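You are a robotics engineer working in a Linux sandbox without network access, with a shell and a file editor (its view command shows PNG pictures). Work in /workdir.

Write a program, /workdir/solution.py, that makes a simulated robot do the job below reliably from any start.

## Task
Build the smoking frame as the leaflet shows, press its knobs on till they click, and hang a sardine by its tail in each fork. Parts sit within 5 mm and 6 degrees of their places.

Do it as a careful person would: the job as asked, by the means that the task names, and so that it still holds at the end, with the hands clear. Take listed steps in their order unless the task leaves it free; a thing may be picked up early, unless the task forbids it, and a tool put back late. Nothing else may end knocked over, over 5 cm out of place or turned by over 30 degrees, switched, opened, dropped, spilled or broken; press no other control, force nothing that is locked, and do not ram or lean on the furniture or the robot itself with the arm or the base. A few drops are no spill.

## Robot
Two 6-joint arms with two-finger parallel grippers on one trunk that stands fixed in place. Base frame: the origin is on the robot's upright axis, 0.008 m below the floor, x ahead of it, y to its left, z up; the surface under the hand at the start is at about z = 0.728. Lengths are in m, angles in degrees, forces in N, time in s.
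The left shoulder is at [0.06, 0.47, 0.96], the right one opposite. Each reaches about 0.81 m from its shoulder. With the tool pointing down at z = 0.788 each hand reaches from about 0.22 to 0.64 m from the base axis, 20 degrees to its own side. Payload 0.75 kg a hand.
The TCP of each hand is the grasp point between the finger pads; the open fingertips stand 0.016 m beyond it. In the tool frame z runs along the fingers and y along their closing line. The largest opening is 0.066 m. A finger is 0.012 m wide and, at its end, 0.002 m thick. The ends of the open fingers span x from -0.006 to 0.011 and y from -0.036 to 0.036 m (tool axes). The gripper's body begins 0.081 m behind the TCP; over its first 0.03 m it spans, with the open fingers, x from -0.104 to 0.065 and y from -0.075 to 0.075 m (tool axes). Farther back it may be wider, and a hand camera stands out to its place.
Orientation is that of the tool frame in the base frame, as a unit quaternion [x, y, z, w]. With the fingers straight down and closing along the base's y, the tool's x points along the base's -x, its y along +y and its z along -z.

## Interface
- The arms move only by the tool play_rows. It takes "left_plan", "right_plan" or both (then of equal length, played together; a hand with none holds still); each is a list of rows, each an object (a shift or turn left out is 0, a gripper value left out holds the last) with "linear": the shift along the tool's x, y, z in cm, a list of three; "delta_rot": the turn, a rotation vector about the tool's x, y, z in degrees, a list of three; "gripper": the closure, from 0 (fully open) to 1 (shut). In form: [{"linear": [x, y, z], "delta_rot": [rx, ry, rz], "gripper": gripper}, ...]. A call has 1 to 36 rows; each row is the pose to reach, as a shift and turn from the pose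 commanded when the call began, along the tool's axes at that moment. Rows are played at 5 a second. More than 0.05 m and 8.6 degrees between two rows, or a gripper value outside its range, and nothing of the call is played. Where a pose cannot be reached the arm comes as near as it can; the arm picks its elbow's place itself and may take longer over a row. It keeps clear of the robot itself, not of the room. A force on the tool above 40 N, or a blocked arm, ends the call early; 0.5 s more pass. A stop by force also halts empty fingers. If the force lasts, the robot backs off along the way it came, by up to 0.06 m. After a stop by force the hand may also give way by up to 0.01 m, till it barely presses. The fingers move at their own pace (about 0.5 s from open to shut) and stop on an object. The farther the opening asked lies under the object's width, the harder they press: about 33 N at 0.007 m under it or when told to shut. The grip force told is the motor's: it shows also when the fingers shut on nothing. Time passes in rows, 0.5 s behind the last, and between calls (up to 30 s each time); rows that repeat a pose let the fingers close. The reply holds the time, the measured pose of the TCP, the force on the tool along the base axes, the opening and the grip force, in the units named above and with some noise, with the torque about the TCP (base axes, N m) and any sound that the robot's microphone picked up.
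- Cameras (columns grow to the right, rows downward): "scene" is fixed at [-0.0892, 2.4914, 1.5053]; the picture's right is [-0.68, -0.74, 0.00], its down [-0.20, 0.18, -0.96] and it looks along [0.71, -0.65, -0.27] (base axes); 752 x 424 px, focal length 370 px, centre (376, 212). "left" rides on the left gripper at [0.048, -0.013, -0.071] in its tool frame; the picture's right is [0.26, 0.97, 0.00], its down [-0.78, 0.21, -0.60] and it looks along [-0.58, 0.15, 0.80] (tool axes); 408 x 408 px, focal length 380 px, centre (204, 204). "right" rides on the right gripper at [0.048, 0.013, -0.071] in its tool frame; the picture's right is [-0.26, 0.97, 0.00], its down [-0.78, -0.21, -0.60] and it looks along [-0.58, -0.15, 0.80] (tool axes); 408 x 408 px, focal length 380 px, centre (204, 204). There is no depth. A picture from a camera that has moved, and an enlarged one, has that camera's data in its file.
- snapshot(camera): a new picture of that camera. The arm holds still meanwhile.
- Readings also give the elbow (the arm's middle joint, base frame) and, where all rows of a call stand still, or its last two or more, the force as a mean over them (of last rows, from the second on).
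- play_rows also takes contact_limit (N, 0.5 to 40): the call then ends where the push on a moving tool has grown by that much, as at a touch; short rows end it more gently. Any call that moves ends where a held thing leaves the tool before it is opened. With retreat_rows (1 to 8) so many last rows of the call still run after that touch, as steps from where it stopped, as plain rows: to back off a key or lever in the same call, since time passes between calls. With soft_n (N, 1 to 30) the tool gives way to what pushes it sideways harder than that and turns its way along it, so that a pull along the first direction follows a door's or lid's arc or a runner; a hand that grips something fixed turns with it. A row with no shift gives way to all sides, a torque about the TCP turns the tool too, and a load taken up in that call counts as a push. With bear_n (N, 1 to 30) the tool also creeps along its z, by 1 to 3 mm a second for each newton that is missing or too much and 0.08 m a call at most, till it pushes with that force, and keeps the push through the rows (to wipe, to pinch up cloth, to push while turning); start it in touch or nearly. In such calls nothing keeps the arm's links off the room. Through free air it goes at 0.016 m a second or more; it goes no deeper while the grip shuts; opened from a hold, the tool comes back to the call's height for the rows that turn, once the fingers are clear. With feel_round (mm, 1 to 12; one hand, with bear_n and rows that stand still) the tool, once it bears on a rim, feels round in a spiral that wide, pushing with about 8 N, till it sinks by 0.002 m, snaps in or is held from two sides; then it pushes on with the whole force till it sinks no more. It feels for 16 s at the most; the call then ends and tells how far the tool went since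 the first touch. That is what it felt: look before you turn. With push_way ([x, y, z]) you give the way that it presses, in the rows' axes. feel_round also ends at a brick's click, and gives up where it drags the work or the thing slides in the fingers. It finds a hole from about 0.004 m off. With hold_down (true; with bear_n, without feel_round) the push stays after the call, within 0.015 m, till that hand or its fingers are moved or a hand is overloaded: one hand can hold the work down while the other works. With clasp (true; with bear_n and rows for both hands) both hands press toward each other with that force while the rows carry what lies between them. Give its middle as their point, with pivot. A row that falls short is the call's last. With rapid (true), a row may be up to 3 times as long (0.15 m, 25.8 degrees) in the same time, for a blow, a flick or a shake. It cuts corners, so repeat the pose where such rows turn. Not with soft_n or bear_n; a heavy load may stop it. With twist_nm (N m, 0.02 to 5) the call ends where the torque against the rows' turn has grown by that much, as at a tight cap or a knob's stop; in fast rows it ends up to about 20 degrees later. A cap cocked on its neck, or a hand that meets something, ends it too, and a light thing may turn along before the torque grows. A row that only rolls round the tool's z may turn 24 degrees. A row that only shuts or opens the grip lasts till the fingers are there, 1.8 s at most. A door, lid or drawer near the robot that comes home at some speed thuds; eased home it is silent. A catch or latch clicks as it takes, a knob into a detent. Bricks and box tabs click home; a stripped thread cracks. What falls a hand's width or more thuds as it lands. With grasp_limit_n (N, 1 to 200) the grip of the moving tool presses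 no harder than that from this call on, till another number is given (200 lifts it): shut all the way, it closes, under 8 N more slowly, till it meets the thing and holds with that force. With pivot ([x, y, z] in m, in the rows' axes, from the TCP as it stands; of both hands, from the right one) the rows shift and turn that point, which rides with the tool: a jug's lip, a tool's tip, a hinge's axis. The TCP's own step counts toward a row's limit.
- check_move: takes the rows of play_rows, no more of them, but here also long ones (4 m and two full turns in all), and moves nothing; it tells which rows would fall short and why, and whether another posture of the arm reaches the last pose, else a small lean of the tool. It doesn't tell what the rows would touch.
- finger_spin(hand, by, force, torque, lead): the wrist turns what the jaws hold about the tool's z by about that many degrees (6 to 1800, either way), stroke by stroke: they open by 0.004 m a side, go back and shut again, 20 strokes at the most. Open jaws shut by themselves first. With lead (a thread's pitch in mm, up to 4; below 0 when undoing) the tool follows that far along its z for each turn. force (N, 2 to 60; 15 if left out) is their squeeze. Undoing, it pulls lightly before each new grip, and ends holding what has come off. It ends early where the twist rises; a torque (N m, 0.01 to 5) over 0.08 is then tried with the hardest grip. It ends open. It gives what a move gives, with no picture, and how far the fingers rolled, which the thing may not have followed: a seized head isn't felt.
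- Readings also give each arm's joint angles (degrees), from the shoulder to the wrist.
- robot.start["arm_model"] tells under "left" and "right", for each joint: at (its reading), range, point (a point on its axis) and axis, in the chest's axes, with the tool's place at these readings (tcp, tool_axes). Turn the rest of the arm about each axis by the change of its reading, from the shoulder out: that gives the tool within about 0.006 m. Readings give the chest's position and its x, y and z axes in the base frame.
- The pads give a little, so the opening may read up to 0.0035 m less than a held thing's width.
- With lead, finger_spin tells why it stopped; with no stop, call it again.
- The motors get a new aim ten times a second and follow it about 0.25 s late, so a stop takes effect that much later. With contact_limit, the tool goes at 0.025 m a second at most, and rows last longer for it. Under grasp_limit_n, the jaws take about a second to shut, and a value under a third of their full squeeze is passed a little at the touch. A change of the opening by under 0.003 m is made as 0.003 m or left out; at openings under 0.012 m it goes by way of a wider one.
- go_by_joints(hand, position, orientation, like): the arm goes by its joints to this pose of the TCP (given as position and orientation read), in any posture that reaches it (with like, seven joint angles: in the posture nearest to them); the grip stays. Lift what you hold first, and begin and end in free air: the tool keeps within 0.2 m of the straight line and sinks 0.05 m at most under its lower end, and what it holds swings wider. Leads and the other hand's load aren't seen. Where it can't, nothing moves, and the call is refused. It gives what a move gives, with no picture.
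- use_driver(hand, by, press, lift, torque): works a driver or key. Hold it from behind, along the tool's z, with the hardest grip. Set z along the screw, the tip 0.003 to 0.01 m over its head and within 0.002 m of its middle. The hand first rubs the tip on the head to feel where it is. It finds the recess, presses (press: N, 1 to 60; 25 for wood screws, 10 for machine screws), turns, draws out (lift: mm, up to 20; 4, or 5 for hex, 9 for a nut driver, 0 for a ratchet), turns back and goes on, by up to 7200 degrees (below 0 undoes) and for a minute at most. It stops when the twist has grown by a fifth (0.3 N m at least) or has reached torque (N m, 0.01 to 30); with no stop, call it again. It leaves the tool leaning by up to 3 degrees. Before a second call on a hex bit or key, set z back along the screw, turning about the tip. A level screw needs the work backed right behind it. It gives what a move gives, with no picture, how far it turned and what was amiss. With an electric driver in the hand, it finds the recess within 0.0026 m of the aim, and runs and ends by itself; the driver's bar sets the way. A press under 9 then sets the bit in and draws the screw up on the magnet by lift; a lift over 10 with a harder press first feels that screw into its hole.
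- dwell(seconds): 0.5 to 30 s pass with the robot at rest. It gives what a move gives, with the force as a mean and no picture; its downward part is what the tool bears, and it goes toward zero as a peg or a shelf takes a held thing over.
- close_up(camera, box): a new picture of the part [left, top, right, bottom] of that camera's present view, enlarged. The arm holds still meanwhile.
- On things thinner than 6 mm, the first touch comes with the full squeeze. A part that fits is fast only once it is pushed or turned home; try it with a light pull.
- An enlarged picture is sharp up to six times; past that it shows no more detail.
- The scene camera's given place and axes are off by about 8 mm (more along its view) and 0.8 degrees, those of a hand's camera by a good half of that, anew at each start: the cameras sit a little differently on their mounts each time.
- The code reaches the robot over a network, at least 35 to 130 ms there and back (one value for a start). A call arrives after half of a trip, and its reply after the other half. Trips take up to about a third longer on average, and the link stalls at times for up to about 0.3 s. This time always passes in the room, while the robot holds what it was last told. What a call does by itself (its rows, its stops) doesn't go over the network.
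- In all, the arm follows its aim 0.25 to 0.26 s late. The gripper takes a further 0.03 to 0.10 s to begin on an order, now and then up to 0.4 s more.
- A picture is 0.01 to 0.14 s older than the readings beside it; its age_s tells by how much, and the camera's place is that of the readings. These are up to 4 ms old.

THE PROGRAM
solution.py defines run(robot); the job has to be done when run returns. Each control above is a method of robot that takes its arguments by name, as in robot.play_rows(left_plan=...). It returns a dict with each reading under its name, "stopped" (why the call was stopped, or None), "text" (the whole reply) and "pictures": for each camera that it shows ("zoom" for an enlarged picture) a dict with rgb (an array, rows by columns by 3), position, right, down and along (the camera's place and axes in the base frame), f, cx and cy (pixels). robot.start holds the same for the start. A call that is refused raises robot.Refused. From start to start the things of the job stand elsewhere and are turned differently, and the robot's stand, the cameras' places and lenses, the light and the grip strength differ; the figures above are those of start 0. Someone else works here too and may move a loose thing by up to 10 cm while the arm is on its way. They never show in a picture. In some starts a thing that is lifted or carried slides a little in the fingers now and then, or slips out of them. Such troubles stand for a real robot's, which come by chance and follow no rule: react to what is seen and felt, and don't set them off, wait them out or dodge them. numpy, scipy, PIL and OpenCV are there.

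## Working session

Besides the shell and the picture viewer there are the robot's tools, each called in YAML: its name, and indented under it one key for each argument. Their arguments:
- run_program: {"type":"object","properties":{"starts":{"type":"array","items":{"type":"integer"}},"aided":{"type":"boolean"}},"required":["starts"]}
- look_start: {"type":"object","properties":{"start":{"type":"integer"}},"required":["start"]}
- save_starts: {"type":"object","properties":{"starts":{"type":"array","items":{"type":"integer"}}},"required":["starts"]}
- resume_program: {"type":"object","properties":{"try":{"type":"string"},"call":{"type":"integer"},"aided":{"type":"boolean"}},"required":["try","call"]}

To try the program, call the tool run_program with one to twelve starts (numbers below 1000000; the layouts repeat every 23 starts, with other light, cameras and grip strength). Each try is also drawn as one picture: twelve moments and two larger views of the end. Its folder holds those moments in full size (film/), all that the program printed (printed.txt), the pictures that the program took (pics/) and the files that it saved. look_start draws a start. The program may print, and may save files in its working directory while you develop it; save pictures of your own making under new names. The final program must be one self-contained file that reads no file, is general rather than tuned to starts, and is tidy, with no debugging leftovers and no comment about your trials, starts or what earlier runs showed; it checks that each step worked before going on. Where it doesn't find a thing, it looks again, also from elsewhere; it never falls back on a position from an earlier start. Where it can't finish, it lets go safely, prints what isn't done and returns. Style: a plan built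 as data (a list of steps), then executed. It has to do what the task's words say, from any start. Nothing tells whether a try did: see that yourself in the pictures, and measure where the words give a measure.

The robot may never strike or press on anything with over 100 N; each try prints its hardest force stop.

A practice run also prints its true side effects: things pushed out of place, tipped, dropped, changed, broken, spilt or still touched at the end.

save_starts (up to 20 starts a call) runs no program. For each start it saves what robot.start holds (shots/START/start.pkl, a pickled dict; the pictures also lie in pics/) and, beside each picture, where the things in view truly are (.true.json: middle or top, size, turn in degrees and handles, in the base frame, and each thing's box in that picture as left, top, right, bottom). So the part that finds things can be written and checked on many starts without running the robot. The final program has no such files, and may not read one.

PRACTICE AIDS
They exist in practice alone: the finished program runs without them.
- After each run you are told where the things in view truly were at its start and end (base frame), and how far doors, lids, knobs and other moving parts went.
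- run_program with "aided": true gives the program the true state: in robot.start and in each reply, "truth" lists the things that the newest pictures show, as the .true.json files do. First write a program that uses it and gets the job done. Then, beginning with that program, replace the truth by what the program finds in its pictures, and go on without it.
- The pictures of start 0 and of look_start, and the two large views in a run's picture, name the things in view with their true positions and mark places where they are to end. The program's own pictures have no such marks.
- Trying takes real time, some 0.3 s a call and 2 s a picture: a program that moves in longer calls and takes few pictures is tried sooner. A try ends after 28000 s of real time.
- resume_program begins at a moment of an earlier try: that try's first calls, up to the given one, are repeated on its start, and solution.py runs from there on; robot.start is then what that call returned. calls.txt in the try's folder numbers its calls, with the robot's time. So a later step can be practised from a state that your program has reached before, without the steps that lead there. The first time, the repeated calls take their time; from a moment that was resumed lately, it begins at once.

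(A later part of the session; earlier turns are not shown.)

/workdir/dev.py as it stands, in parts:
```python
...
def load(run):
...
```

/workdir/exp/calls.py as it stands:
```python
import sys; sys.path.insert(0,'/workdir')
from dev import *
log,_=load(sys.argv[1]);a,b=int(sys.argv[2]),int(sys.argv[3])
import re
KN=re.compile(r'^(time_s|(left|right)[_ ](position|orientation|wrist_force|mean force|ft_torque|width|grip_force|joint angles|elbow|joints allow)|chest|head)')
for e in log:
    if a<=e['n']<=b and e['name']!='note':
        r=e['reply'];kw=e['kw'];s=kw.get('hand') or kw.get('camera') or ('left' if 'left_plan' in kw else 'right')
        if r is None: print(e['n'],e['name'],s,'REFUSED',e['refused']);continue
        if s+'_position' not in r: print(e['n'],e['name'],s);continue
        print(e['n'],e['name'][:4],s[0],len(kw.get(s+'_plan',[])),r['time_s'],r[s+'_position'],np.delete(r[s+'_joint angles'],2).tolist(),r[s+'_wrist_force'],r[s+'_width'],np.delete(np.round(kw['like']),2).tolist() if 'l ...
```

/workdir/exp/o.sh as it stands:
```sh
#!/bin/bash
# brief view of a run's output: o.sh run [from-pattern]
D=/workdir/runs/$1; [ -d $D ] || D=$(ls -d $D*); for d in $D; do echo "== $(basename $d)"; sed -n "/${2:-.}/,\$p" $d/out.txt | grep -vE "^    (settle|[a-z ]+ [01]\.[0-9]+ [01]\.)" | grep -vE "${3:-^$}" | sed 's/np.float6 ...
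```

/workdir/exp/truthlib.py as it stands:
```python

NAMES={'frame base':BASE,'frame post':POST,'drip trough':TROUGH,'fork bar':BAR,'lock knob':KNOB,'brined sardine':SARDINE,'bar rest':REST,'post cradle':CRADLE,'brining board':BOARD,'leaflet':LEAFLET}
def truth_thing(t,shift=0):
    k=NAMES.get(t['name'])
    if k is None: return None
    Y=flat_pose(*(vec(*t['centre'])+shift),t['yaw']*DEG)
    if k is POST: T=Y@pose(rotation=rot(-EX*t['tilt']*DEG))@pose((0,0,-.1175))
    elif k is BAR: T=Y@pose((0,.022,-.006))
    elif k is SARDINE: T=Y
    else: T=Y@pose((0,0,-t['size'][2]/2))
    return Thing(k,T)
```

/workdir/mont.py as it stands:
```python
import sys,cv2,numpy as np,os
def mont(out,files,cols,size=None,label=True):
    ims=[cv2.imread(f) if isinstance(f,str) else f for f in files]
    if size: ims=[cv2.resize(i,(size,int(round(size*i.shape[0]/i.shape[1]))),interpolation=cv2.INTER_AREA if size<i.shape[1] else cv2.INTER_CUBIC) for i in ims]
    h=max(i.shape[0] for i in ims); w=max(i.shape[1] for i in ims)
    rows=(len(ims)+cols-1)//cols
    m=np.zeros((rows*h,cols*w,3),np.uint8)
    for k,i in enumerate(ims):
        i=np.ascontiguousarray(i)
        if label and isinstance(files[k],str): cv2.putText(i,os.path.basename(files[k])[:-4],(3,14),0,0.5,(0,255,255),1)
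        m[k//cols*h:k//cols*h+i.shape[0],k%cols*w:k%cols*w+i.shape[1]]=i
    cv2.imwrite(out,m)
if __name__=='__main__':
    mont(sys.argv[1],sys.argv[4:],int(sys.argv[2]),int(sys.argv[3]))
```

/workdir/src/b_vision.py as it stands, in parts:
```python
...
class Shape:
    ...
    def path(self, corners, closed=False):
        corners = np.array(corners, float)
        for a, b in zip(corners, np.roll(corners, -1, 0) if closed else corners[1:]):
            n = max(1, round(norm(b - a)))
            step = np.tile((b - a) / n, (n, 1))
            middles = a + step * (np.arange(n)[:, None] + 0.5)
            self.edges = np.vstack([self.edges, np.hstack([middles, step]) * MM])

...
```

```bash
cd /workdir && cat src/e_room.py src/g_eyes.py; sed -n '/^class Lookout/,$p' src/f_survey.py
```

```text
# ---------------------------------------------------------------------------
# The room: what the arms have to keep clear of, and ways through it
# ---------------------------------------------------------------------------

def gripper_balls():
    """Balls (x, y, z, radius, share of the opening) that cover the gripper in the tool's frame."""
    balls = []
    for side in (1, -1):
        for xs, y, z, r in (((-1, 3, 7.4), 0.8, 15, 1.1), ((-1.5, 7), 2.5, 10, 2.1), ((-3, 7), 4.8, 2, 3.5),
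                            ((-6, 8), 7.8, -9, 5.5), ((-9, 8), 12.5, -25, 8.5), ((-15, 12), 16, -42, 11),
                            ((-19, 0, 18), 18, -58, 12), ((-10, 8), 18, -76, 13)):
            balls += [(x, side * y, z, r, side * 500) for x in xs]
    balls += [(x, y, -100, 20, 0) for x in (-15, 12) for y in (-58, -29, 0, 29, 58)]
    balls += [(-84, y, z, 22, 0) for y in (-8, 8) for z in (-105, -130)]
    balls += [(-50, 0, -135, 25, 0), (0, 0, -140, 38, 0), (0, 0, -195, 42, 0), (54, -13, -80, 15, 0), (54, 13, -80, 15, 0)]
    return np.array(balls, float) * MM


def block(T, low, high):
    """An obstacle: a box given by two corners (mm) in the frame T."""
    low, high = vec(*low) * MM, vec(*high) * MM
    return inv(T @ pose((low + high) / 2)), np.abs(high - low) / 2


def distances(blocks, points):
    """How far each point is from the nearest of the blocks; below zero inside one."""
    frames, halves = blocks
    local = points @ frames[:, :3, :3].transpose(0, 2, 1) + frames[:, None, :3, 3]
    outside = np.abs(local) - halves[:, None]
    return (norm(np.maximum(outside, 0)) + np.minimum(outside.max(2), 0)).min(0)


def bundle(blocks):
    return [np.array(part) for part in zip(*blocks)]


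class Room:
    GRIPPER = gripper_balls()
    TRUNK_FRONT, TRUNK_TOP = 0.18, 0.833
    TRUNK = [block(pose((TRUNK_FRONT, 0, TRUNK_TOP)), (-580, -620, -58), (0, 620, 0)),
             block(np.eye(4), (-300, -90, 833), (-90, 90, 1600))]
    CLUTTER = 0.03   # a thing of this height may lie anywhere

    def __init__(self, arms):
        self.arms = arms
        self.table = 0.722
        self.things, self.mat = [], None
        self.unknown = [block(pose((0, 0, self.table)), (590, -1500, 0), (1500, 1500, 280)),
                        block(pose((0, 0, self.table)), (0, -1500, 0), (1500, 1500, 80))]
        self.rng = np.random.default_rng(0)

    def all(self, kind):
        return [thing for thing in self.things if thing.kind is kind]

    def other(self, arm):
        return next(a for a in self.arms if a is not arm)

    def hand_balls(self, tool, width):
        centres = self.GRIPPER[:, :3] + np.outer(self.GRIPPER[:, 4], EY) * width
        return np.column_stack([apply(tool, centres), self.GRIPPER[:, 3]])

    def balls(self, arm, q, width, load=None):
        tool, points, _ = arm.kin.chain(q)
        links = np.vstack([np.linspace(points[1], points[2], 7)[2:], np.linspace(points[2], points[3], 9)[1:]])
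        balls = [self.hand_balls(tool, width), np.column_stack([links, np.full(len(links), 0.042)])]
        if load is not None:
            balls.append(np.column_stack([apply(tool, load[:, :3]), load[:, 3]]))
        return np.vstack(balls)

    def gauge(self, arm=None, without=(), floor=0.0):
        """A function that tells how much room some balls have; with an arm, the other arm counts."""
        blocks = bundle(self.TRUNK + self.unknown + [b for t in self.things if t not in without for b in t.blocks()])
        if arm is not None:
            other = self.other(arm)
            rival = np.vstack([self.balls(other, q, other.width) for q in [other.q] + other.bound_for])

        def room(balls):
            distance = np.minimum(distances(blocks, balls[:, :3]), balls[:, 2] - self.table - floor)
            if arm is not None:
                distance = np.minimum(distance, (cdist(balls[:, :3], rival[:, :3]) - rival[:, 3]).min(1) - 0.02)
            return (distance - balls[:, 3]).min()
        return room


class Route:
    """The search for postures that lead an arm, with what it holds, through free air to a goal."""

    MARGIN = 0.03
    BACKMOST = -45 * DEG                  # how far a shoulder may lean back
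    SWING = vec(1, 1, 1, 0.5, 0.5, 0.4)   # how much each joint moves the hand

    def __init__(self, room, arm, goal):
        self.room, self.arm, self.rng = room, arm, room.rng
        self.gauge = room.gauge(arm, [arm.held], Room.CLUTTER)
        self.load = arm.held.load() if arm.held else np.zeros((0, 4))
        self.start, self.goal = arm.q, goal
        self.ends = [(q, self.clearance(q) - 2 * MM) for q in (self.start, goal)]

    def clearance(self, q):
        balls = self.room.balls(self.arm, q, self.arm.width if self.arm.held else Arm.OPEN, self.load)
        links, load = np.split(balls[len(Room.GRIPPER):], [len(balls) - len(Room.GRIPPER) - len(self.load)])
        return min(self.gauge(balls), cdist(links[:, :3], load[:, :3]).min(initial=1) - 0.05)

    def free(self, a, b):
        """Whether the way between two postures has room; near a tight end, it only has to lead out."""
        steps = np.linspace(b, a, 2 + int(np.abs((b - a) * self.SWING).max() / DEG))
        return all(self.clearance(q) >= min([self.MARGIN] + [has + 0.04 * np.abs(q - end).max() for end, has in self.ends])
                   for q in [b, *self.rng.permutation(steps[1:])])

    def allows(self, q):
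        return q is not None and self.arm.kin.slack(q) > 5 * DEG and abs(q[4]) > 15 * DEG and q[1] > self.BACKMOST

    def escapes(self, q):
        """Postures above and behind this one."""
        T, kin = self.arm.kin.forward(q), self.arm.kin
        inward = unit((kin.shoulder - T[:3, 3]) * (1, 1, 0))
        return [kin.nearest(shifted(T, by * way), q) for by in (0.05, 0.1, 0.2) for way in (EZ, EZ + inward, -T[:3, 2])]

    def find(self):
        """Grow a tree of ways from each end till two meet; None if they don't."""
        if self.free(self.start, self.goal):
            return [self.goal]
        trees = [[self.start]], [[self.goal]]
        first = [q for pair in zip(self.escapes(self.start), self.escapes(self.goal)) for q in pair]
        for k in range(2500):
            tree, facing = trees[k % 2], trees[1 - k % 2]
            q = first[k] if k < len(first) else (
                tree[self.rng.integers(len(tree))][-1] + self.rng.normal(size=6) * self.rng.uniform(2, 20) * DEG / self.SWING)
            if not self.allows(q):
                continue
            near, far = (min(ways, key=lambda way: norm((way[-1] - q) * self.SWING)) for ways in (tree, facing))
            if self.free(near[-1], q):
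                tree.append(near + [q])
                if self.free(far[-1], q):
                    way = near + [q] + far[::-1]
                    return self.shortened(way[::-1] if k % 2 else way)
                if len(tree) > 150:
                    break
        return None

    def shortened(self, way):
        if len(way) == 1:
            return []
        k = next(k for k in range(len(way) - 1, 0, -1) if k == 1 or self.free(way[0], way[k]))
        return [way[k]] + self.shortened(way[k:])


class Eyes(Lookout):
    """Close looks at things that are known roughly."""

    def screens(self, arm, without=()):
        """The shapes, with their poses, that may hide something from this arm's camera."""
        other = self.room.other(arm)
        fingers = [(FINGERS[side], other.tool @ pose((0, side * other.width / 2, 0))) for side in FINGERS]
        things = [(t.kind.shape, t.pose) for t in self.room.things if t not in without and t.kind.shape.solids]
        return [(HAND, other.tool)] + fingers + things

    def stands(self, arm, subjects, spots, rises):
        """Two postures from which the camera sees the spots, and from ways well apart."""
        middles = np.array([spot.mean(0) for spot in spots])
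        probes = np.vstack([m + unit(spot - m) * 8 * MM for m, spot in zip(middles, spots)])
        target, other = middles.mean(0), self.room.other(arm)
        far = max(0.55, norm(target - arm.kin.shoulder) - 0.3)
        postures = [arm.q] * int(arm.steady(arm.q)) + self.viewpoints(arm, target, (0.2, far), max(rises), min(rises), 120)
        links = self.room.balls(other, other.q, other.width)[len(Room.GRIPPER):]
        screens, merits, ways = self.screens(arm, subjects), [], []
        for q in postures:
            camera = arm.kin.forward(q) @ arm.mount()
            eye = camera[:3, 3]
            hidden = np.any([shape.hides(apply(inv(T), eye), apply(inv(T), probes), 2 * MM) for shape, T in screens], 0)
            ray = np.linspace(eye, target, 20)
            hidden |= (cdist(ray, links[:, :3]) < links[:, 3] + 0.01).any()
            framed = arm.lens.shows(apply(inv(camera), np.vstack(spots))).mean()
            hidden |= ~arm.lens.shows(apply(inv(camera), probes))
            ways.append(unit(eye - target))
            astray = not min(rises) - 5 <= math.asin(ways[-1][2]) / DEG <= max(rises) + 5
            merits.append(2 * framed - 6 * hidden.mean() - 2 * norm(eye - target) - astray)
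        if not postures:
            raise Trouble(f"the {arm.side} arm has nowhere to look from")
        merits, postures, ways = np.array(merits), np.array(postures), np.array(ways)
        first = merits - 0.25 * np.abs(postures - arm.q).max(1)
        apart = np.sqrt(np.clip(1 - (ways @ ways.T) ** 2, 0, 0.75))
        pairs = first[:, None] + merits + 4 * apart - 0.25 * cdist(postures, postures, "chebyshev")
        return list(postures[list(np.unravel_index(pairs.argmax(), pairs.shape))])

    def photograph(self, arm, subjects, spots, rises):
        """A close picture of each spot from each of two stands."""
        for attempt in range(3):
            pictures = []
            try:
                for q in self.stands(arm, subjects, spots, rises):
                    if np.abs(q - arm.q).max() > DEG:
                        self.travel(arm, q)
                    pictures += [arm.close_up(spot) for spot in spots]
                return pictures
            except Trouble:
                if attempt == 2:
                    raise

    def measure(self, thing, pictures, frame, sigma):
        """Update a thing's pose from pictures, within about sigma in a frame; returns the fit."""
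        screens = self.screens(pictures[0].arm, thing.members)
        fit = Fit(thing.kind.shape, pictures, thing.pose, frame, sigma, screens)
        if fit.score < 0.6:
            wide = Fit(thing.kind.shape, pictures, thing.pose, frame, 5 * vec(*sigma), screens)
            fit = wide if wide.score > fit.score + 0.1 else fit
        if fit.score < 0.45:
            raise Lost(thing)
        thing.pose = fit.pose
        return fit


class Finder(Eyes):
    """Finds things whose places are not known."""

    # How many there are of each kind, and how high above the table they are kept (mm).
    STOCK = {BOARD: (2, 0), BAR: (1, 14), TROUGH: (2, 0), SARDINE: (6, 5), CRADLE: (2, 0), POST: (2, 10), KNOB: (2, 0)}

    def mark_out(self, pictures):
        """Find the mat and the leaflet's stand on it; whatever lies well beyond the mat is kept clear of."""
        room, chart = self.room, Chart((0.15, -1.1), (1.1, 1.1), 0.005)
        plain = chart.plain(pictures, room.table)
        labels, _ = ndimage.label(ndimage.binary_opening(plain < -0.5, iterations=3))
        green = labels == 1 + np.argmax(np.bincount(labels.ravel())[1:])
        centre, size, angle = cv2.minAreaRect(chart.xy[green].astype(np.float32))
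        mat, half = flat_pose(*centre, room.table, angle * DEG), vec(*size) / 2 / MM
        room.mat = bundle([block(mat, (*-half, -999), (*half, 999))])
        room.unknown = [block(mat @ spin(EZ, 90 * k), (half[k % 2] + 120, -1500, 0), (2000, 1500, 280))
                        for k in range(4) if (mat @ spin(EZ, 90 * k))[0, 0] > -0.7]
        plain[chart.distances(room.mat, room.table) > 0] = -1
        plain[chart.distances(bundle(room.all(BASE)[0].blocks()), room.table) < 0.01] = -1
        (x, y, yaw), = chart.patches(np.sign(plain - 0.8), vec(0.21, 0.095), 1)
        room.things.append(Thing(LEAFLET, flat_pose(x, y, room.table, yaw)))

    def examine(self, kind, where, pictures, without):
        """The score of a thing near this pose in the pictures, and the thing; a slim one is tried both ways round."""
        middle = Thing(kind, where).middle
        views = sorted(pictures, key=lambda p: -sharpness(p, p.camera, apply(where, kind.balls[:, :3])).mean())[:5]
        screens = [(t.kind.shape, t.pose) for t in self.room.things if t.kind.shape.solids and t not in without]
        fits = []
        for turn in (0, math.pi) if kind in (POST, SARDINE) else (0,):
            guess, sigma = turned(where, EZ * turn, middle), (4, 4, 4) + kind.sway
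            if kind is SARDINE and any(board.covers(apply(guess, -0.02 * EX)) for board in self.room.all(BOARD)):
                guess, sigma = flat_pose(*guess[:2, 3], self.room.table + 19 * MM, yaw_of(guess)), (4, 4, 0.5, 1, 0.5, 3)
            fits.append(Fit(kind.shape, views, guess, pose(middle, guess[:3, :3]), sigma, screens))
        best = max(fits, key=lambda fit: fit.score)
        return best.score, Thing(kind, best.pose)

    def inspect(self, thing, without):
        """Close pictures of a doubtful thing."""
        arm = min(self.arms, key=lambda arm: norm(arm.kin.shoulder - thing.middle) + 0.3 * bool(arm.held))
        self.park(self.room.other(arm))
        return self.photograph(arm, without, [thing.extent()], (45, 90))

    def search(self, kind, rests, chart, pictures, count, least, without=(), anywhere=False):
        """Up to so many things of a kind, not known yet, that rest so above the table and have the least score."""
        room = self.room
        rivals = [t for t in room.things if t not in without and (t.kind not in (BOARD, CRADLE, REST) or t.kind is kind)]
        allowed = chart.distances(room.mat, room.table) < -0.012
        if not anywhere:
            allowed &= chart.distances(bundle(b for t in rivals for b in t.blocks()), room.table + 0.007) > 0.012
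        guesses = [where for rest in rests for where in chart.matches(pictures, kind, shifted(rest, room.table * EZ), allowed, count + 2)]
        if kind is POST:
            guesses += [cradle.pose @ offset(x, 0, 10) @ POST.rests[0] for cradle in room.all(CRADLE) for x in both_ways(12.5)]
        found, spare_looks = [], 2
        for score, thing in sorted((self.examine(kind, where, pictures, without) for where in guesses), key=lambda pair: -pair[0]):
            inside = np.mean(distances(bundle(b for t in rivals + found for b in t.blocks()), thing.balls()[:, :3]) < 0)
            if score > 0.35: print('   ', kind.name, round(score, 2), round(inside, 2), thing.middle)  # DEBUG
            if score > 0.25 and inside < 0.2 and len(found) < count and spare_looks:
                if score < 0.55:
                    score, thing = self.examine(kind, thing.pose, self.inspect(thing, without), without)
< truncated lines 274-278 >
...e_looks -= 1
        return found

    def take_stock(self, chart, pictures, least):
        """Add the things that the pictures show; True if none is missing."""
        room = self.room
        for kind, (count, height) in self.STOCK.items():
            if len(room.all(kind)) < count:
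                room.things += self.search(kind, [offset(z=height) @ kind.rests[0]], chart, pictures, count - len(room.all(kind)), least)
        for bar in room.all(BAR)[len(room.all(REST)):]:
            room.things.append(Thing(REST, flat_pose(*bar.pose[:2, 3], room.table, yaw_of(bar.pose))))
        return all(len(room.all(kind)) == count for kind, (count, _) in self.STOCK.items())

    def survey(self):
        """Find everything on the table, with new looks for what is missing; returns the frame's base."""
        room = self.room
        base = Thing(BASE, self.calibrate())
        room.things.append(base)
        low, high = (0.2, base.pose[1, 3] - 0.68), (0.88, base.pose[1, 3] + 0.68)
        pictures = self.album[2:]
        for least in (0.5, 0.46, 0.42):
            pictures += self.sweep(Chart(low, high, 0.03).points(room.table).reshape(-1, 3), 18)
            if room.mat is None:
                self.mark_out(pictures)
            if self.take_stock(Chart(low, high, 0.003), pictures, least):
                break
        return base

    def relocate(self, thing):
        """Look for a thing round where it was last, farther and farther out."""
        room, kind = self.room, thing.kind
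        rests = [offset(z=height) @ rest for height in sorted({0, self.STOCK.get(kind, (1, 0))[1]}) for rest in kind.rests]
        reach = np.ptp(thing.extent(0), axis=0).max() / 2
        for radius, views, least in ((0.11, 5, 0.52), (0.25, 9, 0.48), (1.2, 20, 0.44)):
            low = np.maximum(thing.middle[:2] - radius - reach, (0.18, -0.9))
            high = np.minimum(thing.middle[:2] + radius + reach, (1.0, 1.0))
            points = Chart(low, high, 0.03).points(room.table).reshape(-1, 3)
            pictures = self.sweep(points[(distances(room.mat, points) < 0) & (cdist(points[:, :2], thing.balls()[:, :2]).min(1) < radius)], views)
            found = self.search(kind, rests, Chart(low, high, 0.003), pictures, 1, least, thing.members, anywhere=radius < 1)
            if found:
                thing.pose = found[0].pose
                return
        raise Lost(thing)
class Lookout:
    PARKED = vec(-15, -35, 95, 0, 95, 0) * DEG
    JITTER = np.repeat((0.2 * MM, 0.04 * DEG), 3)
    VIEWS = 10

    def __init__(self, robot):
        self.robot = robot
        self.arms = [Arm(robot, "left"), Arm(robot, "right")]
        self.room = Room(self.arms)
        self.rng = np.random.default_rng(1)
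        self.album = [arm.lens for arm in self.arms]

    def travel(self, arm, goal, insist=True):
        """Take the arm to a posture through free air; if need be, an idle other arm makes way."""
        way, other = Route(self.room, arm, goal).find(), self.room.other(arm)
        if way is None and insist and not other.bound_for:
            self.park(other, False)
            way = Route(self.room, arm, goal).find()
        if way is None:
            raise Trouble(f"no free way for the {arm.side} arm")
        arm.go(way, None if arm.held else arm.OPEN)

    def park(self, arm, insist=True):
        if np.abs(arm.q - self.PARKED).max() > 10 * DEG:
            self.travel(arm, self.PARKED, insist)

    def viewpoints(self, arm, target, distances, steepest=90, flattest=40, count=150):
        """Free postures from which the camera sees the target above the fingers."""
        gauge, found = self.room.gauge(arm, floor=Room.CLUTTER), []
        for _ in range(count * 25):
            rise = math.asin(self.rng.uniform(math.sin(flattest * DEG), math.sin(steepest * DEG)))
            back = rot(EZ * self.rng.uniform(0, 2 * math.pi)) @ vec(math.cos(rise), 0, math.sin(rise))
            R = axes_zy(-back, self.rng.normal(size=3)) @ rot(-EX * 9 * DEG)
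            tool = pose(target + back * self.rng.uniform(*distances), R) @ inv(arm.mount())
            for q in arm.kin.solutions(tool, 10 * DEG):
                if abs(q[4]) > 22 * DEG and abs(q[3]) < 110 * DEG and arm.steady(q) and gauge(self.room.balls(arm, q, arm.OPEN)) > 0.05:
                    found.append(q)
            if len(found) >= count:
                break
        return found

    def fit_fingers(self, arm):
        """Find how the camera sits on its mount from where the fingers show."""
        pictures = [p for p in self.album if p.arm is arm]

        def sightings(shift):
            return [Sighting(p, FINGERS[side], lambda x, p=p, side=side: arm.finger_place(side, p.width, x + shift))
                    for p in pictures for side in FINGERS]

        for p in pictures:
            p.screens = []
        rim = np.array([(x, side * y, z) for side in (1, -1) for x, y, z in FINGER_INSIDE + FINGER_OUTSIDE]) * MM
        rim[:, 1] += np.repeat((0.5, -0.5), len(rim) // 2) * pictures[0].width
        sign = np.tile([1] * len(FINGER_INSIDE) + [-1] * len(FINGER_OUTSIDE), 2)
        light = np.log(np.max([p.smooth.max(2) for p in pictures], 0) + 10).clip(0, 4.7)
        shifts = np.array(list(itertools.product(np.arange(-14, 14.1, 1.0), repeat=3))) * MM
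        pixels = pictures[0].pixels(apply(inv(arm.stated_mount), rim - shifts[:, None]))
        shift = np.r_[shifts[np.argmin(pictures[0].sample(pixels, light) @ sign)], 0, 0, 0]
        x, _ = refine(sightings(shift), np.zeros(6), arm.DOUBT[:6] * (1, 1, 1, 0.2, 0.2, 0.2), (6, 4, 2.5, 1.5, 1))
        arm.errors[:6] = x + shift
        for p in pictures:
            arm.register(p)

    def fit_base(self, picture, guess, reach):
        """The base as this picture alone shows it, looked for within reach pixels of the guess."""
        start, fits = inv(picture.camera) @ guess, []
        for roll in np.arange(-(reach // 15), reach // 15 + 1) * 2.5 * DEG:
            T = pose(rotation=rot(unit(start[:3, 3]) * roll)) @ start
            shift, _ = slide([Sighting(picture, BASE.shape, lambda x: T)], None, reach)
            T = pose(rotation=picture.swing(T[:3, 3], shift)) @ T
            fit = Sighting(picture, BASE.shape, lambda x, T=T: T @ twist(x))
            fit.x, _ = refine([fit], np.zeros(6), np.repeat((0.01, 0.04), 3) * min(1, reach / 20),
                              (4, 2.5, 1.5, 1.0, 0.7)[2 * (reach < 6):])
            fit.agreed = fit.support(fit.x, 0.7)
            fit.score = fit.agreed.sum() / (len(fit.agreed) + 40)
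            fit.found = picture.camera @ fit.place(fit.x)
            fits.append(fit)
        return max(fits, key=lambda fit: fit.score)

    def spot_base(self, picture):
        """The best fit of the base among the plate-sized patches on the mat in one picture."""
        chart = Chart((0.15, -1.0), (1.0, 1.0), 0.005)
        plain = chart.plain([picture], self.room.table + PLATE_TOP * MM)
        fits = [self.fit_base(picture, flat_pose(x, y, self.room.table, yaw + flip), 15)
                for x, y, yaw in chart.patches(plain, vec(0.21, 0.055), 3) for flip in (0, math.pi)]
        return max(fits, key=lambda fit: fit.score)

    @staticmethod
    def discord(fit):
        """A function that tells, in six sigmas, how far errors and a base's place are from a fit."""
        p, use = fit.picture, np.flatnonzero(fit.agreed > 0.4)[::2]
        T = fit.place(fit.x)
        lands = p.pixels(apply(T, fit.points[use]))

        def misses(S):
            return ((p.pixels(apply(S, fit.points[use])) - lands) * fit.normal[use]).sum(1)
        ways, rates, _ = np.linalg.svd(slopes(lambda x: misses(twist(x) @ T), np.zeros(6), Lookout.JITTER), full_matrices=False)
        weights = (ways / np.hypot(rates, 1.0)).T
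        return lambda x: weights @ misses(inv(p.arm.camera(p.motors, x[:-4])) @ flat_pose(*x[-4:]))

    def unknowns(self, arm):
        """Where the arm's errors and the base's place stand among all unknowns."""
        n = len(Arm.DOUBT)
        return np.r_[np.arange(n) + n * self.arms.index(arm), np.arange(4) + 2 * n]

    def adjust(self, fits, base):
        """Solve for both arms' errors and the base's place; returns it and the remaining doubt."""
        doubt = np.r_[Arm.DOUBT, Arm.DOUBT, 0.05, 0.05, 0.015, 0.2]
        guess = np.r_[np.zeros(len(doubt) - 4), base[:2, 3], self.room.table, yaw_of(base)]
        x = np.r_[self.arms[0].errors, self.arms[1].errors, base[:3, 3], yaw_of(base)]
        tips = np.array([(4, 33, 15), (4, -33, 15)]) * MM
        terms = [(fit.picture.arm, self.discord(fit)) for fit in fits]
        terms += [(arm, lambda x, arm=arm: (apply(arm.mount(x) @ inv(arm.seen_mount), tips) - tips).ravel() / (0.3 * MM))
                  for arm in self.arms]
        for _ in range(6):
            rates = [slopes(term, x[self.unknowns(arm)], doubt[self.unknowns(arm)]) for arm, term in terms]
            misses = [term(x[self.unknowns(arm)]) for arm, term in terms]
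            step = None
            for _ in range(6):
                H, g = np.eye(len(x)), (guess - x) / doubt
                for (arm, _), J, miss in zip(terms, rates, misses):
                    index = self.unknowns(arm)
                    trust = 1 if step is None else 1 / (1 + np.mean((miss + J @ step[index]) ** 2) / 4)
                    H[np.ix_(index, index)] += trust * J.T @ J
                    g[index] -= trust * J.T @ miss
                step = np.linalg.solve(H, g)
            x = x + step * doubt
            if np.abs(step).max() < 0.3:
                break
        self.misses = [np.sqrt(np.mean(term(x[self.unknowns(arm)]) ** 2)) for arm, term in terms]  # DEBUG
        for arm in self.arms:
            arm.learn(x[self.unknowns(arm)][:-4])
        for picture in self.album:
            picture.arm.register(picture)
        return flat_pose(*x[-4:]), np.linalg.inv(H) * np.outer(doubt, doubt)

    def telling_view(self, arm, candidates, base, covariance):
        """The candidate posture whose picture of the base is least foreseeable, and by how many pixels."""
        index = self.unknowns(arm)
        spread = np.linalg.cholesky(covariance[np.ix_(index, index)])
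        x, zero = np.r_[arm.errors, base[:3, 3], yaw_of(base)], np.zeros(len(index))
        lens, rated = arm.lens, []
        for k in self.rng.permutation(len(candidates))[:40]:
            q = candidates[k]

            def pixels(y):
                e = x + spread @ y
                return lens.pixels(apply(inv(arm.camera(q - x[6:12], e[:-4])) @ flat_pose(*e[-4:]), BASE.balls[:, :3])).ravel()
            J = slopes(pixels, zero, zero + 1)
            blur = math.sqrt(np.mean(np.sum(J ** 2, 1)))
            gain = np.linalg.slogdet(np.eye(len(J)) + J @ J.T / 0.4 ** 2)[1]
            rated.append((gain - 0.4 * np.abs(q - arm.q).max(), k, blur))
        _, k, blur = max(rated)
        return candidates.pop(k), blur

    def find_base(self):
        """Look over the table from above till a picture shows the base well."""
        fits = []
        for y in (0.12, 0.4, -0.1, 0.25):
            for arm in self.arms:
                side = np.sign(arm.kin.shoulder[1])
                eye = vec(0.27, side * max(y, 0.2), self.room.table + 0.48)
                view = vec(0.56, side * y, self.room.table) - eye
                tool = pose(eye, axes_zy(view, EX) @ rot(-EX * 7 * DEG)) @ inv(arm.mount())
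                self.travel(arm, arm.kin.nearest(tool, self.PARKED))
                self.album.append(arm.snapshot())
                self.fit_fingers(arm)
                fits.append(self.spot_base(self.album[-1]))
            best = max(fits, key=lambda fit: fit.score)
            if best.score > 0.55:
                break
        if best.score < 0.4:
            raise Trouble("the frame's base is not to be seen")
        return best

    def calibrate(self):
        """Look at the base from many postures, which shows the arms' errors and the table's height."""
        fits = [self.find_base()]
        for arm in self.arms:
            arm.seen_mount = arm.mount()
        base, covariance = self.adjust(fits, flat_pose(*fits[0].found[:2, 3], self.room.table, yaw_of(fits[0].found)))
        for arm in sorted(self.arms, key=lambda a: a is not fits[0].picture.arm):
            self.park(self.room.other(arm))
            far = max(0.6, norm(base[:3, 3] - arm.kin.shoulder) - 0.25)
            candidates = self.viewpoints(arm, base[:3, 3], (0.3, far), flattest=20, count=300)
            candidates.sort(key=lambda q: -min(6, arm.lens.shows(apply(inv(arm.kin.forward(q) @ arm.mount()) @ base, BASE.balls[:, :3])).sum()))
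            del candidates[120:]
            for _ in range(min(self.VIEWS, len(candidates))):
                q, blur = self.telling_view(arm, candidates, base, covariance)
                try:
                    self.travel(arm, q)
                except Trouble:
                    continue
                self.album.append(arm.snapshot())
                fit = self.fit_base(self.album[-1], base, int(np.clip(3 * blur, 8, 75)))
                if fit.score > 0.45:
                    fits.append(fit)
                    base, covariance = self.adjust(fits, base)
            self.fit_fingers(arm)
            arm.seen_mount = arm.mount()
            base, covariance = self.adjust(fits, base)
        fits = [self.fit_base(picture, base, 4) for picture in self.album[2:]]
        fits = [fit for fit in fits if fit.score > 0.45]
        base, _ = self.adjust(fits, base)
        print(np.round(self.misses, 1), base[:3, 3], yaw_of(base) / DEG)
        self.room.table = base[2, 3]
        return base

    def sweep(self, points, views):
        """Take pictures till these points on the table are each seen well two or three times."""
        wanted, pictures = np.full(len(points), 2.2), []
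        for arm in self.arms:
            other = self.room.other(arm)
            own = norm(points - arm.kin.shoulder) < norm(points - other.kin.shoulder)
            if not (wanted * own).any():
                continue
            self.park(other)
            targets = points[self.rng.choice(np.flatnonzero(own), 30)]
            postures = [q for target in targets for q in self.viewpoints(arm, target, (0.33, 0.6), flattest=42, count=6)]
            seen = np.array([sharpness(arm.lens, arm.kin.forward(q) @ arm.mount(), points) for q in postures])
            for _ in range(min(len(postures), math.ceil(views * own.mean()))):
                gains = np.minimum(seen, wanted) @ (wanted * (0.4 + own))
                k = np.argmax(gains / (1 + 0.08 * np.abs(np.array(postures) - arm.q).max(1)))
                if gains[k] < 0.02 * len(points):
                    break
                with contextlib.suppress(Trouble):
                    self.travel(arm, postures[k])
                    pictures.append(arm.snapshot())
                    wanted = np.maximum(wanted - seen[k], 0)
                seen[k] = 0
        return pictures
```

```bash
cd /workdir && for s in 1 37 19; do exp/o.sh 023_start$s "fork bar at" "^ *(lag|fit|state)" | head -60; done
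```

```text
== 023_start1
the fork bar at +0 try 1 call 300
 shut 18.1
 put left ((0.9), ([36., 39., 52., -9., 76., 38.])) call 307
 LOST fork bar 314
 LOST fork bar 320
the fork bar at +0: the fork bar is not to be seen where it was expected
the fork bar at +0 try 2 call 320
 put left ((0.9), ([36., 39., 52., -9., 76., 38.])) call 321
 LOST fork bar 334
 LOST fork bar 342
the fork bar at +0: the fork bar is not to be seen where it was expected
the fork bar at +0 try 3 call 342
 put left ((1.0), ([36., 39., 53., -9., 76., 38.])) call 346
the fork bar at +0: there is nowhere to hand the fork bar over
the fork bar at +0 try 4 call 346
 put left ((1.0), ([36., 39., 53., -9., 76., 38.])) call 346
 LOST fork bar 353
 LOST fork bar 358
the fork bar at +0: the fork bar is not to be seen where it was expected
the fork bar at +0 try 5 call 358
 put left ((1.4), ([36., 39., 53., -9., 76., 38.])) call 359
 LOST fork bar 366
 LOST fork bar 372
the fork bar at +0: the fork bar is not to be seen where it was expected
the fork bar at +0 try 6 call 372
 put left ((2.5), ([36., 39., 53., -9., 76., 38.])) call 373
the fork bar at +0: there is nowhere to hand the fork bar over
the fork bar at +0 try 7 call 373
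 put left ((2.7), ([36., 39., 53., -9., 76., 38.])) call 373
 LOST fork bar 383
 LOST fork bar 391
the fork bar at +0: the fork bar is not to be seen where it was expected
the fork bar at +0 try 8 call 391
 put left ((3.1), ([36., 39., 53., -9., 76., 38.])) call 392
 LOST fork bar 399
 LOST fork bar 405
the fork bar at +0: the fork bar is not to be seen where it was expected
the fork bar at +0 try 9 call 405
 put left ((0.9), ([36., 39., 53., -9., 76., 38.])) call 406
the fork bar at +0: there is nowhere to hand the fork bar over
Giving up: the fork bar at +0 was tried 9 times
END 407 cpu 154
Not done: the fork bar at +0
Not done: the knob at -190
Not done: the knob at +190
Not done: the sardine at -29
Not done: the sardine at +29
Not done: the sardine at -87
Not done: the sardine at +87
Not done: the sardine at -145
Not done: the sardine at +145
== 023_start37
the fork bar at +0 try 1 call 313
 shut 18.2
 put left ((0.7), ([ 40., 37., 55., -10., 75., 39.])) call 324
the fork bar at +0: the fork bar is not in the left hand
the fork bar at +0 try 2 call 325
 sweep 6 340
 shut 18.2
 put left None call 347
the fork bar at +0: stopped in row 7 (left hand): the held thing left the tool; the commanded pose is now the measured one
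the fork bar at +0 try 3 call 348
 sweep 5 361
 shut 18.2
 put left None call 369
the fork bar at +0: no free way for the left arm
the fork bar at +0 try 4 call 369
 put left None call 369
the fork bar at +0: no free way for the left arm
the fork bar at +0 try 5 call 369
 put left None call 369
the fork bar at +0: no free way for the left arm
the fork bar at +0 try 6 call 369
 put left None call 369
the fork bar at +0: no free way for the left arm
the fork bar at +0 try 7 call 369
 put left None call 369
the fork bar at +0: no free way for the left arm
the fork bar at +0 try 8 call 369
 put left None call 369
the fork bar at +0: no free way for the left arm
the fork bar at +0 try 9 call 369
 put left None call 369
the fork bar at +0: no free way for the left arm
Giving up: the fork bar at +0 was tried 9 times
END 369 cpu 173
Not done: the fork bar at +0
Not done: the knob at -190
Not done: the knob at +190
Not done: the sardine at -29
Not done: the sardine at +29
Not done: the sardine at -87
Not done: the sardine at +87
Not done: the sardine at -145
Not done: the sardine at +145
== 023_start19
the fork bar at +0 try 1 call 357
 shut 17.4
 put left ((1.0), ([ 33., 44., 52., 37., 65., -69.])) call 368
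 LOST post 378
 LOST post 383
the fork bar at +0: the post is not to be seen where it was expected
the fork bar at +0 try 2 call 383
 sweep 6 398
 put left ((1.1), ([ 33., 45., 51., 37., 66., -69.])) call 399
the fork bar at +0: stopped in row 15 (left hand): the held thing left the tool; the commanded pose is now the measured one
the fork bar at +0 try 3 call 400
 sweep 5 419
 shut 18.3
 put left ((4.0), ([ 63., 53., 42., -52., 65., 77.])) call 432
the fork bar at +0: the fork bar is not in the left hand
the fork bar at +0 try 4 call 436
 sweep 6 451
 shut 18.3
 put left ((0.7), ([ 46., 27., 78., -25., 55., -125.])) call 460
 LOST fork bar 472
 LOST post 481
the fork bar at +0: the post is not to be seen where it was expected
the fork bar at +0 try 5 call 481
 sweep 6 496
 put left ((2.2), ([ 46., 27., 78., -25., 55., -124.])) call 497
the fork bar at +0: the fork bar is not in the left hand
the fork bar at +0 try 6 call 499
 sweep 6 515
the fork bar at +0: no hand can bring the fork bar at +0
the fork bar at +0 try 7 call 515
the fork bar at +0: no hand can bring the fork bar at +0
the fork bar at +0 try 8 call 515
the fork bar at +0: no hand can bring the fork bar at +0
the fork bar at +0 try 9 call 515
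the fork bar at +0: no hand can bring the fork bar at +0
Giving up: the fork bar at +0 was tried 9 times
END 516 cpu 189
Not done: the fork bar at +0
Not done: the knob at -190
Not done: the knob at +190
Not done: the sardine at -29
Not done: the sardine at +29
Not done: the sardine at -87
Not done: the sardine at +87
Not done: the sardine at -145
Not done: the sardine at +145
```

```bash
cd /workdir && cat exp/dbg.py exp/tr.py exp/show.py; ls runs/023_start1 | head -20; grep -n "fork bar" runs/023_start1/out.txt | head -20 | cut -c1-250
```

```text
_measure=Eyes.measure
def measure(self,thing,pictures,frame,sigma,*a,**k):
    before=thing.pose;n=self.robot.n
    rec=dict(fit=thing.kind.name,guess=before,frame=frame,sigma=sigma,pics=[p.n for p in pictures],wobble=pictures[0].wobble,cams=[p.camera for p in pictures],tools={a.side:(a.tool,a.width) for a in self.arms},things=[(t.kind.name,t.pose) for t in self.room.things if t not in thing.members],members=[(t.kind.name,t.pose) for t in thing.members])
    try: f=_measure(self,thing,pictures,frame,sigma,*a,**k)
    except Lost: self.robot.note(pose=None,**rec);print('    LOST',thing.kind.name,n);raise
    self.robot.note(pose=f.pose,score=f.score,places=[s.place(f.x) for s in f.sightings],**rec)
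    print('    fit',n,thing.kind.name if thing.members[0] is thing else 'anchor',(f.x[:6]/np.repeat((MM,DEG),3)).round(1),round(f.score,2));return f
Eyes.measure=measure
_develop=Arm.develop
def develop(self,data):
    p=_develop(self,data);p.n=getattr(self.robot,'n',0);return p
Arm.develop=develop
_settle=Arm.settle
def settle(self,*a,**k):
    n=self.robot.n;r=_settle(self,*a,**k);print('    settle',self.robot.n-n,round(r,2));return r
Arm.settle=settle
_shut=Arm.shut
def shut(self,*a,**k):
    _shut(self,*a,**k);print('    shut',round(self.width/MM,1))
Arm.shut=shut
_calibrate=Lookout.calibrate
def calibrate(self):
    base=_calibrate(self);self.robot.note(errors={a.side:a.errors for a in self.arms},base=base);return base
Lookout.calibrate=calibrate
_sweep=Lookout.sweep
def sweep(self,*a):
    ps=_sweep(self,*a);self.robot.note(sweep=[p.n for p in ps]);print('  sweep',len(ps),self.robot.n);return ps
Lookout.sweep=sweep
_attempt=Job.attempt
def state(J):
    R=J.room;ix=lambda t:R.things.index(t) if t else None
    J.eyes.robot.note(state=[(t.kind.name,t.pose,t.grip and tuple(t.grip)) for t in R.things],mat=R.mat,unknown=R.unknown,table=R.table,steps=[ix(s.thing) for s in J.frame.steps],
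        arms={a.side:dict(errors=a.errors,aim=a.aim,command=a.command,command_known=a.command_known,band_shift=a.band_shift.copy(),motors=a.motors,width=a.width,held=ix(a.held)) for a in R.arms})
def attempt(self,step):
    state(self);_attempt(self,step)
Job.attempt=attempt
_clear=Job.clear_hands
def clear_hands(self):
    _clear(self);state(self);print('END',self.eyes.robot.n,'cpu',round(time.process_time()))
Job.clear_hands=clear_hands
"""where the truth of things changed"""
import sys; sys.path.insert(0,'/workdir')
from dev import *
log,_=load(sys.argv[1]);name=sys.argv[2];a,b=(int(sys.argv[3]),int(sys.argv[4])) if len(sys.argv)>3 else (0,1e9);seen=[]
for e in log:
    for t in ((e['reply'] or {}).get('truth') or []):
        k=(tuple(t['centre']),t['yaw'],t['tilt'])
        if name in t['name'] and k not in seen:
            seen.append(k)
            if a<=e['n']<=b: print(e['n'],e['name'][:5],t['name'],*k)
"""show.py run n[:kind] ... : overlays of the recorded fits at these calls"""
exec(open('/workdir/exp/refit.py').read().split("if __name__")[0])
out=[];cache={}
for arg in sys.argv[1:]:
    if not arg.isdigit() or len(arg)==3 and arg[0]=='0': run=arg;R=list(records(run));continue
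    ims=None
    for n,r,make in R:
        if n==int(arg):
            ps,sc=make();k=KN[r['fit']];F=Fit(shape_of(r),ps,r['guess'],r['frame'],r['sigma'],sc)
            print(run,n,k.name,round(F.score,2),np.round(F.scores,2),(F.x[:6]/np.repeat((MM,DEG),3)).round(1),[len(s.at) for s in F.sightings])
            S=350
            if ims is None: ims=[cv2.resize(np.ascontiguousarray(p.rgb[...,::-1]),(S,S),interpolation=cv2.INTER_AREA) for p in ps]
            for s,im in zip(F.sightings,ims):
                s.measure(F.x,4)
                for a,g in zip(s.at,s.support(F.x,1.5)):
                    u,v=np.round((a+.5)*S/s.picture.size[0]-.5).astype(int);im[v:v+1+(g<=.4),u:u+1+(g<=.4)]=(0,255,255) if g>0.4 else (0,0,255)
    cv2.putText(ims[0],arg,(3,16),0,.6,(255,255,0),2);out+=ims
mont('/workdir/my/a.png',out,4)
calls.txt
film
film.png
imgs.pkl
log.pkl
out.txt
pics
printed.txt
solution.py
6:    fork bar 0.86 0.0 [0.3264 0.0628 0.7351]
7:    fork bar 0.61 0.85 [0.3238 0.0048 0.7352]
8:    fork bar 0.59 0.85 [0.3286 0.1205 0.7355]
99:the fork bar at +0 mm along the frame try 1 call 300
100:    fit 303 fork bar [ 0.1 -0.1 -1.7  0.  -0.   0. ] 0.52
107:    LOST fork bar 314
110:    LOST fork bar 320
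111:the fork bar at +0 mm along the frame: the fork bar is not to be seen where it was expected
112:the fork bar at +0 mm along the frame try 2 call 320
116:    LOST fork bar 334
119:    LOST fork bar 342
120:the fork bar at +0 mm along the frame: the fork bar is not to be seen where it was expected
121:the fork bar at +0 mm along the frame try 3 call 342
123:the fork bar at +0 mm along the frame: there is nowhere to hand the fork bar over
124:the fork bar at +0 mm along the frame try 4 call 346
128:    LOST fork bar 353
131:    LOST fork bar 358
132:the fork bar at +0 mm along the frame: the fork bar is not to be seen where it was expected
133:the fork bar at +0 mm along the frame try 5 call 358
137:    LOST fork bar 366
```

```bash
cd /workdir && for s in 1 37 19 7 13 2; do echo == $s; python3 exp/tr.py 023_start$s bar | head -8; done; cat > exp/grip.py <<'E'
"""grips held at each recorded state"""
import sys; sys.path.insert(0,'/workdir')
from dev import *
import numpy as np
log,_=load(sys.argv[1]);seen=[]
for e in log:
    for nt in e.get('notes',[]):
        if 'state' in nt:
            for name,pose,g in nt['state']:
                if g and sys.argv[2] in name:
                    k=(g[0][:3,3]*1000).round(0).tolist()+g[0][:3,2].round(2).tolist()
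                    if k not in seen: seen.append(k);print(e['n'],name,k)
E
cat exp/refit.py | head -30
```

```text
== 1
0 start fork bar (0.322, 0.063, 0.736) -92.0 0
1 play_ bar rest (0.342, 0.063, 0.723) -92.0 0
306 play_ bar rest (0.342, 0.062, 0.723) -92.0 0
307 play_ fork bar (0.298, 0.07, 0.791) -98.0 23
308 play_ fork bar (0.518, 0.099, 0.92) -120.0 53
308 play_ bar rest (0.341, 0.08, 0.723) -92.0 0
312 play_ fork bar (0.518, 0.1, 0.92) -120.0 53
322 play_ fork bar (0.518, 0.1, 0.925) -120.0 53
== 37
0 start fork bar (0.269, 0.002, 0.74) -93.0 0
0 start bar rest (0.29, 0.001, 0.727) -93.0 0
323 play_ fork bar (0.269, 0.003, 0.74) -93.0 0
323 play_ bar rest (0.29, 0.002, 0.727) -93.0 0
324 play_ fork bar (0.243, 0.011, 0.784) -97.0 20
324 play_ bar rest (0.289, 0.002, 0.727) -93.0 0
325 play_ fork bar (0.422, 0.123, 0.884) -174.0 82
325 play_ bar rest (0.287, 0.004, 0.727) -92.0 0
== 19
0 start fork bar (0.265, 0.038, 0.732) -90.0 0
18 play_ bar rest (0.285, 0.038, 0.719) -90.0 0
367 play_ fork bar (0.266, 0.038, 0.732) -90.0 0
367 play_ bar rest (0.286, 0.038, 0.719) -90.0 0
368 play_ fork bar (0.263, 0.079, 0.8) -90.0 0
369 play_ fork bar (0.437, 0.017, 1.107) -78.0 41
370 go_by fork bar (0.498, 0.044, 1.119) -67.0 44
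371 go_by fork bar (0.542, 0.079, 1.105) -56.0 41
== 7
0 start fork bar (0.253, -0.084, 0.731) -89.0 0
4 play_ bar rest (0.273, -0.083, 0.718) -89.0 0
284 play_ fork bar (0.254, -0.083, 0.731) -88.0 1
284 play_ bar rest (0.274, -0.083, 0.718) -88.0 0
285 play_ fork bar (0.25, -0.124, 0.799) -88.0 1
286 play_ fork bar (0.394, -0.166, 0.93) -104.0 24
287 go_by fork bar (0.457, -0.187, 0.957) -115.0 32
288 go_by fork bar (0.496, -0.213, 0.973) -124.0 34
== 13
0 start fork bar (0.268, 0.031, 0.736) -96.0 0
4 play_ bar rest (0.288, 0.029, 0.723) -96.0 0
316 play_ fork bar (0.268, 0.032, 0.736) -96.0 0
317 play_ fork bar (0.24, 0.042, 0.781) -101.0 21
317 play_ bar rest (0.288, 0.03, 0.723) -96.0 0
318 play_ fork bar (0.444, 0.137, 0.882) -180.0 82
319 play_ fork bar (0.43, 0.139, 0.746) 147.0 7
323 play_ bar rest (0.269, 0.029, 0.723) -87.0 0
== 2
0 start fork bar (0.327, 0.139, 0.744) -91.0 0
1 play_ bar rest (0.348, 0.139, 0.731) -91.0 0
304 play_ fork bar (0.328, 0.139, 0.744) -91.0 0
305 play_ fork bar (0.326, 0.11, 0.819) -91.0 0
306 play_ fork bar (0.527, 0.108, 1.004) 79.0 9
307 play_ fork bar (0.546, 0.125, 0.983) 97.0 1
314 play_ fork bar (0.543, 0.125, 0.973) 97.0 1
315 play_ fork bar (0.544, 0.124, 0.976) 97.0 1
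import os; os.environ['OMP_NUM_THREADS']='1';os.environ['OPENBLAS_NUM_THREADS']='1'
import sys; sys.path.insert(0,'/workdir')
from off import *
exec(open('exp/truthlib.py').read())
KN={k.name:k for k in NAMES.values()}
def crop(s,x,size=330,plain=False):
    s.measure(x,4);sup=s.support(x,1.5);k=size/s.picture.size[0]
    im=cv2.resize(np.ascontiguousarray(s.picture.rgb[...,::-1]),(size,size),interpolation=cv2.INTER_AREA)
    for a,g in zip(s.at,sup):
        u,v=np.round(a*k).astype(int)
        if not plain: im[v:v+1,u:u+1]=(0,255,255) if g>0.4 else (0,0,255)
    return im
def shape_of(r):
    s=Shape()
    for n,T in r.get('members',[(r['fit'],r['guess'])]): s.add(KN[n].shape,inv(r['guess'])@T)
    return s
def records(run):
    L,log,P=setup(run,Eyes);PN={p.n:p for p in P}
    for e in log:
        r=e['kw']
        if e['name']=='note' and 'fit' in r:
            def make(r=r):
                ps=[copy.copy(PN[n]) for n in r['pics']]
                for p,c in zip(ps,r['cams']): p.wobble=r.get('wobble',0.11*DEG if gap(p.camera,c)[0]<1e-4 else 0.01*DEG);p.camera=c
                T,w=r['tools'][L.room.other(ps[0].arm).side]
                return ps,[(HAND,T)]+[(FINGERS[s],T@pose((0,s*w/2,0))) for s in FINGERS]+[(KN[n].shape,X) for n,X in r['things'] if KN[n].shape.solids]
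            yield e['n'],r,make
if __name__=='__main__':
  for run in sys.argv[1:]:
    for n,r,make in records(run):
```

```bash
cd /workdir && cat > exp/grip.py <<'E'
"""grips held at each recorded state"""
import sys; sys.path.insert(0,'/workdir')
from dev import *
import numpy as np
log,_=load(sys.argv[1]);seen=[]
for e in log:
    nt=e['kw']
    if e['name']=='note' and 'state' in nt:
            for name,pose,g in nt['state']:
                if g and sys.argv[2] in name:
                    k=((g[0]@[.0025,0,.010,1])[:3]*1000).round(0).tolist()+g[0][:3,2].round(2).tolist()
                    if k not in seen: seen.append(k);print(e['n'],name,k)
E
for s in 1 37 19 7 13 2; do echo == $s; python3 exp/grip.py 023_start$s bar | head -8; done; ls runs/023_start1/pics | head -5;  ls runs/023_start1/pics | wc -l; python3 exp/calls.py 023_start1 302 309
```

```text
== 1
320 fork bar [-87.0, -19.0, 6.0, 0.0, 0.26, -0.97]
== 37
340 fork bar [-145.0, -19.0, 6.0, 0.0, 0.26, -0.97]
361 fork bar [29.0, -33.0, 7.0, 0.0, 0.26, -0.97]
369 fork bar [-29.0, -33.0, 7.0, 0.0, 0.26, -0.97]
== 19
398 fork bar [-1.0, 0.0, 5.0, 0.64, 0.0, -0.77]
451 fork bar [87.0, -33.0, 7.0, 0.0, 0.81, -0.59]
496 fork bar [-87.0, -19.0, 6.0, 0.0, 0.5, -0.87]
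== 7
319 fork bar [0.0, 1.0, 8.0, -0.64, 0.02, -0.76]
== 13
333 fork bar [-145.0, -19.0, 6.0, 0.0, 0.26, -0.97]
380 fork bar [30.0, -20.0, 7.0, -0.01, 0.84, -0.54]
== 2
336 fork bar [1.0, 1.0, 6.0, -0.5, 0.0, -0.86]
000_left.json
000_left.png
000_right.json
000_right.png
000_scene.json
298
302 play l 24 662.2 [0.3079, 0.1468, 0.8026] [58.9, 22.1, 115.6, -23.6, 34.5, 74.0] [2.0, -1.7, 0.8] 0.0659  
303 snapshot left
304 play l 10 665.3 [0.3205, 0.146, 0.7656] [57.4, 28.6, 114.0, -26.9, 29.7, 76.5] [-1.2, 3.0, 0.8] 0.03  
305 play l 9 667.6 [0.3256, 0.1453, 0.7456] [56.8, 32.0, 113.1, -29.0, 27.3, 78.4] [-2.1, 2.7, 2.1] 0.03  
306 play l 6 669.6 [0.3261, 0.145, 0.7456] [56.8, 32.0, 113.1, -29.2, 27.2, 78.6] [-1.5, 1.7, 1.4] 0.0181  
307 play l 15 673.1 [0.3095, 0.1472, 0.8273] [58.8, 18.7, 114.8, -21.9, 38.2, 72.3] [2.6, -2.7, -3.4] 0.0173  
308 play l 19 677.6 [0.5484, 0.1504, 0.9858] [36.2, 40.0, 45.1, -8.8, 81.7, 35.9] [-6.3, 4.2, -3.5] 0.0111  
309 play r 17 682.0 [0.2482, -0.1401, 1.132] [76.6, -13.7, 100.6, -34.8, 69.4, 15.2] [-0.2, 0.4, 1.8] 0.0659  
```

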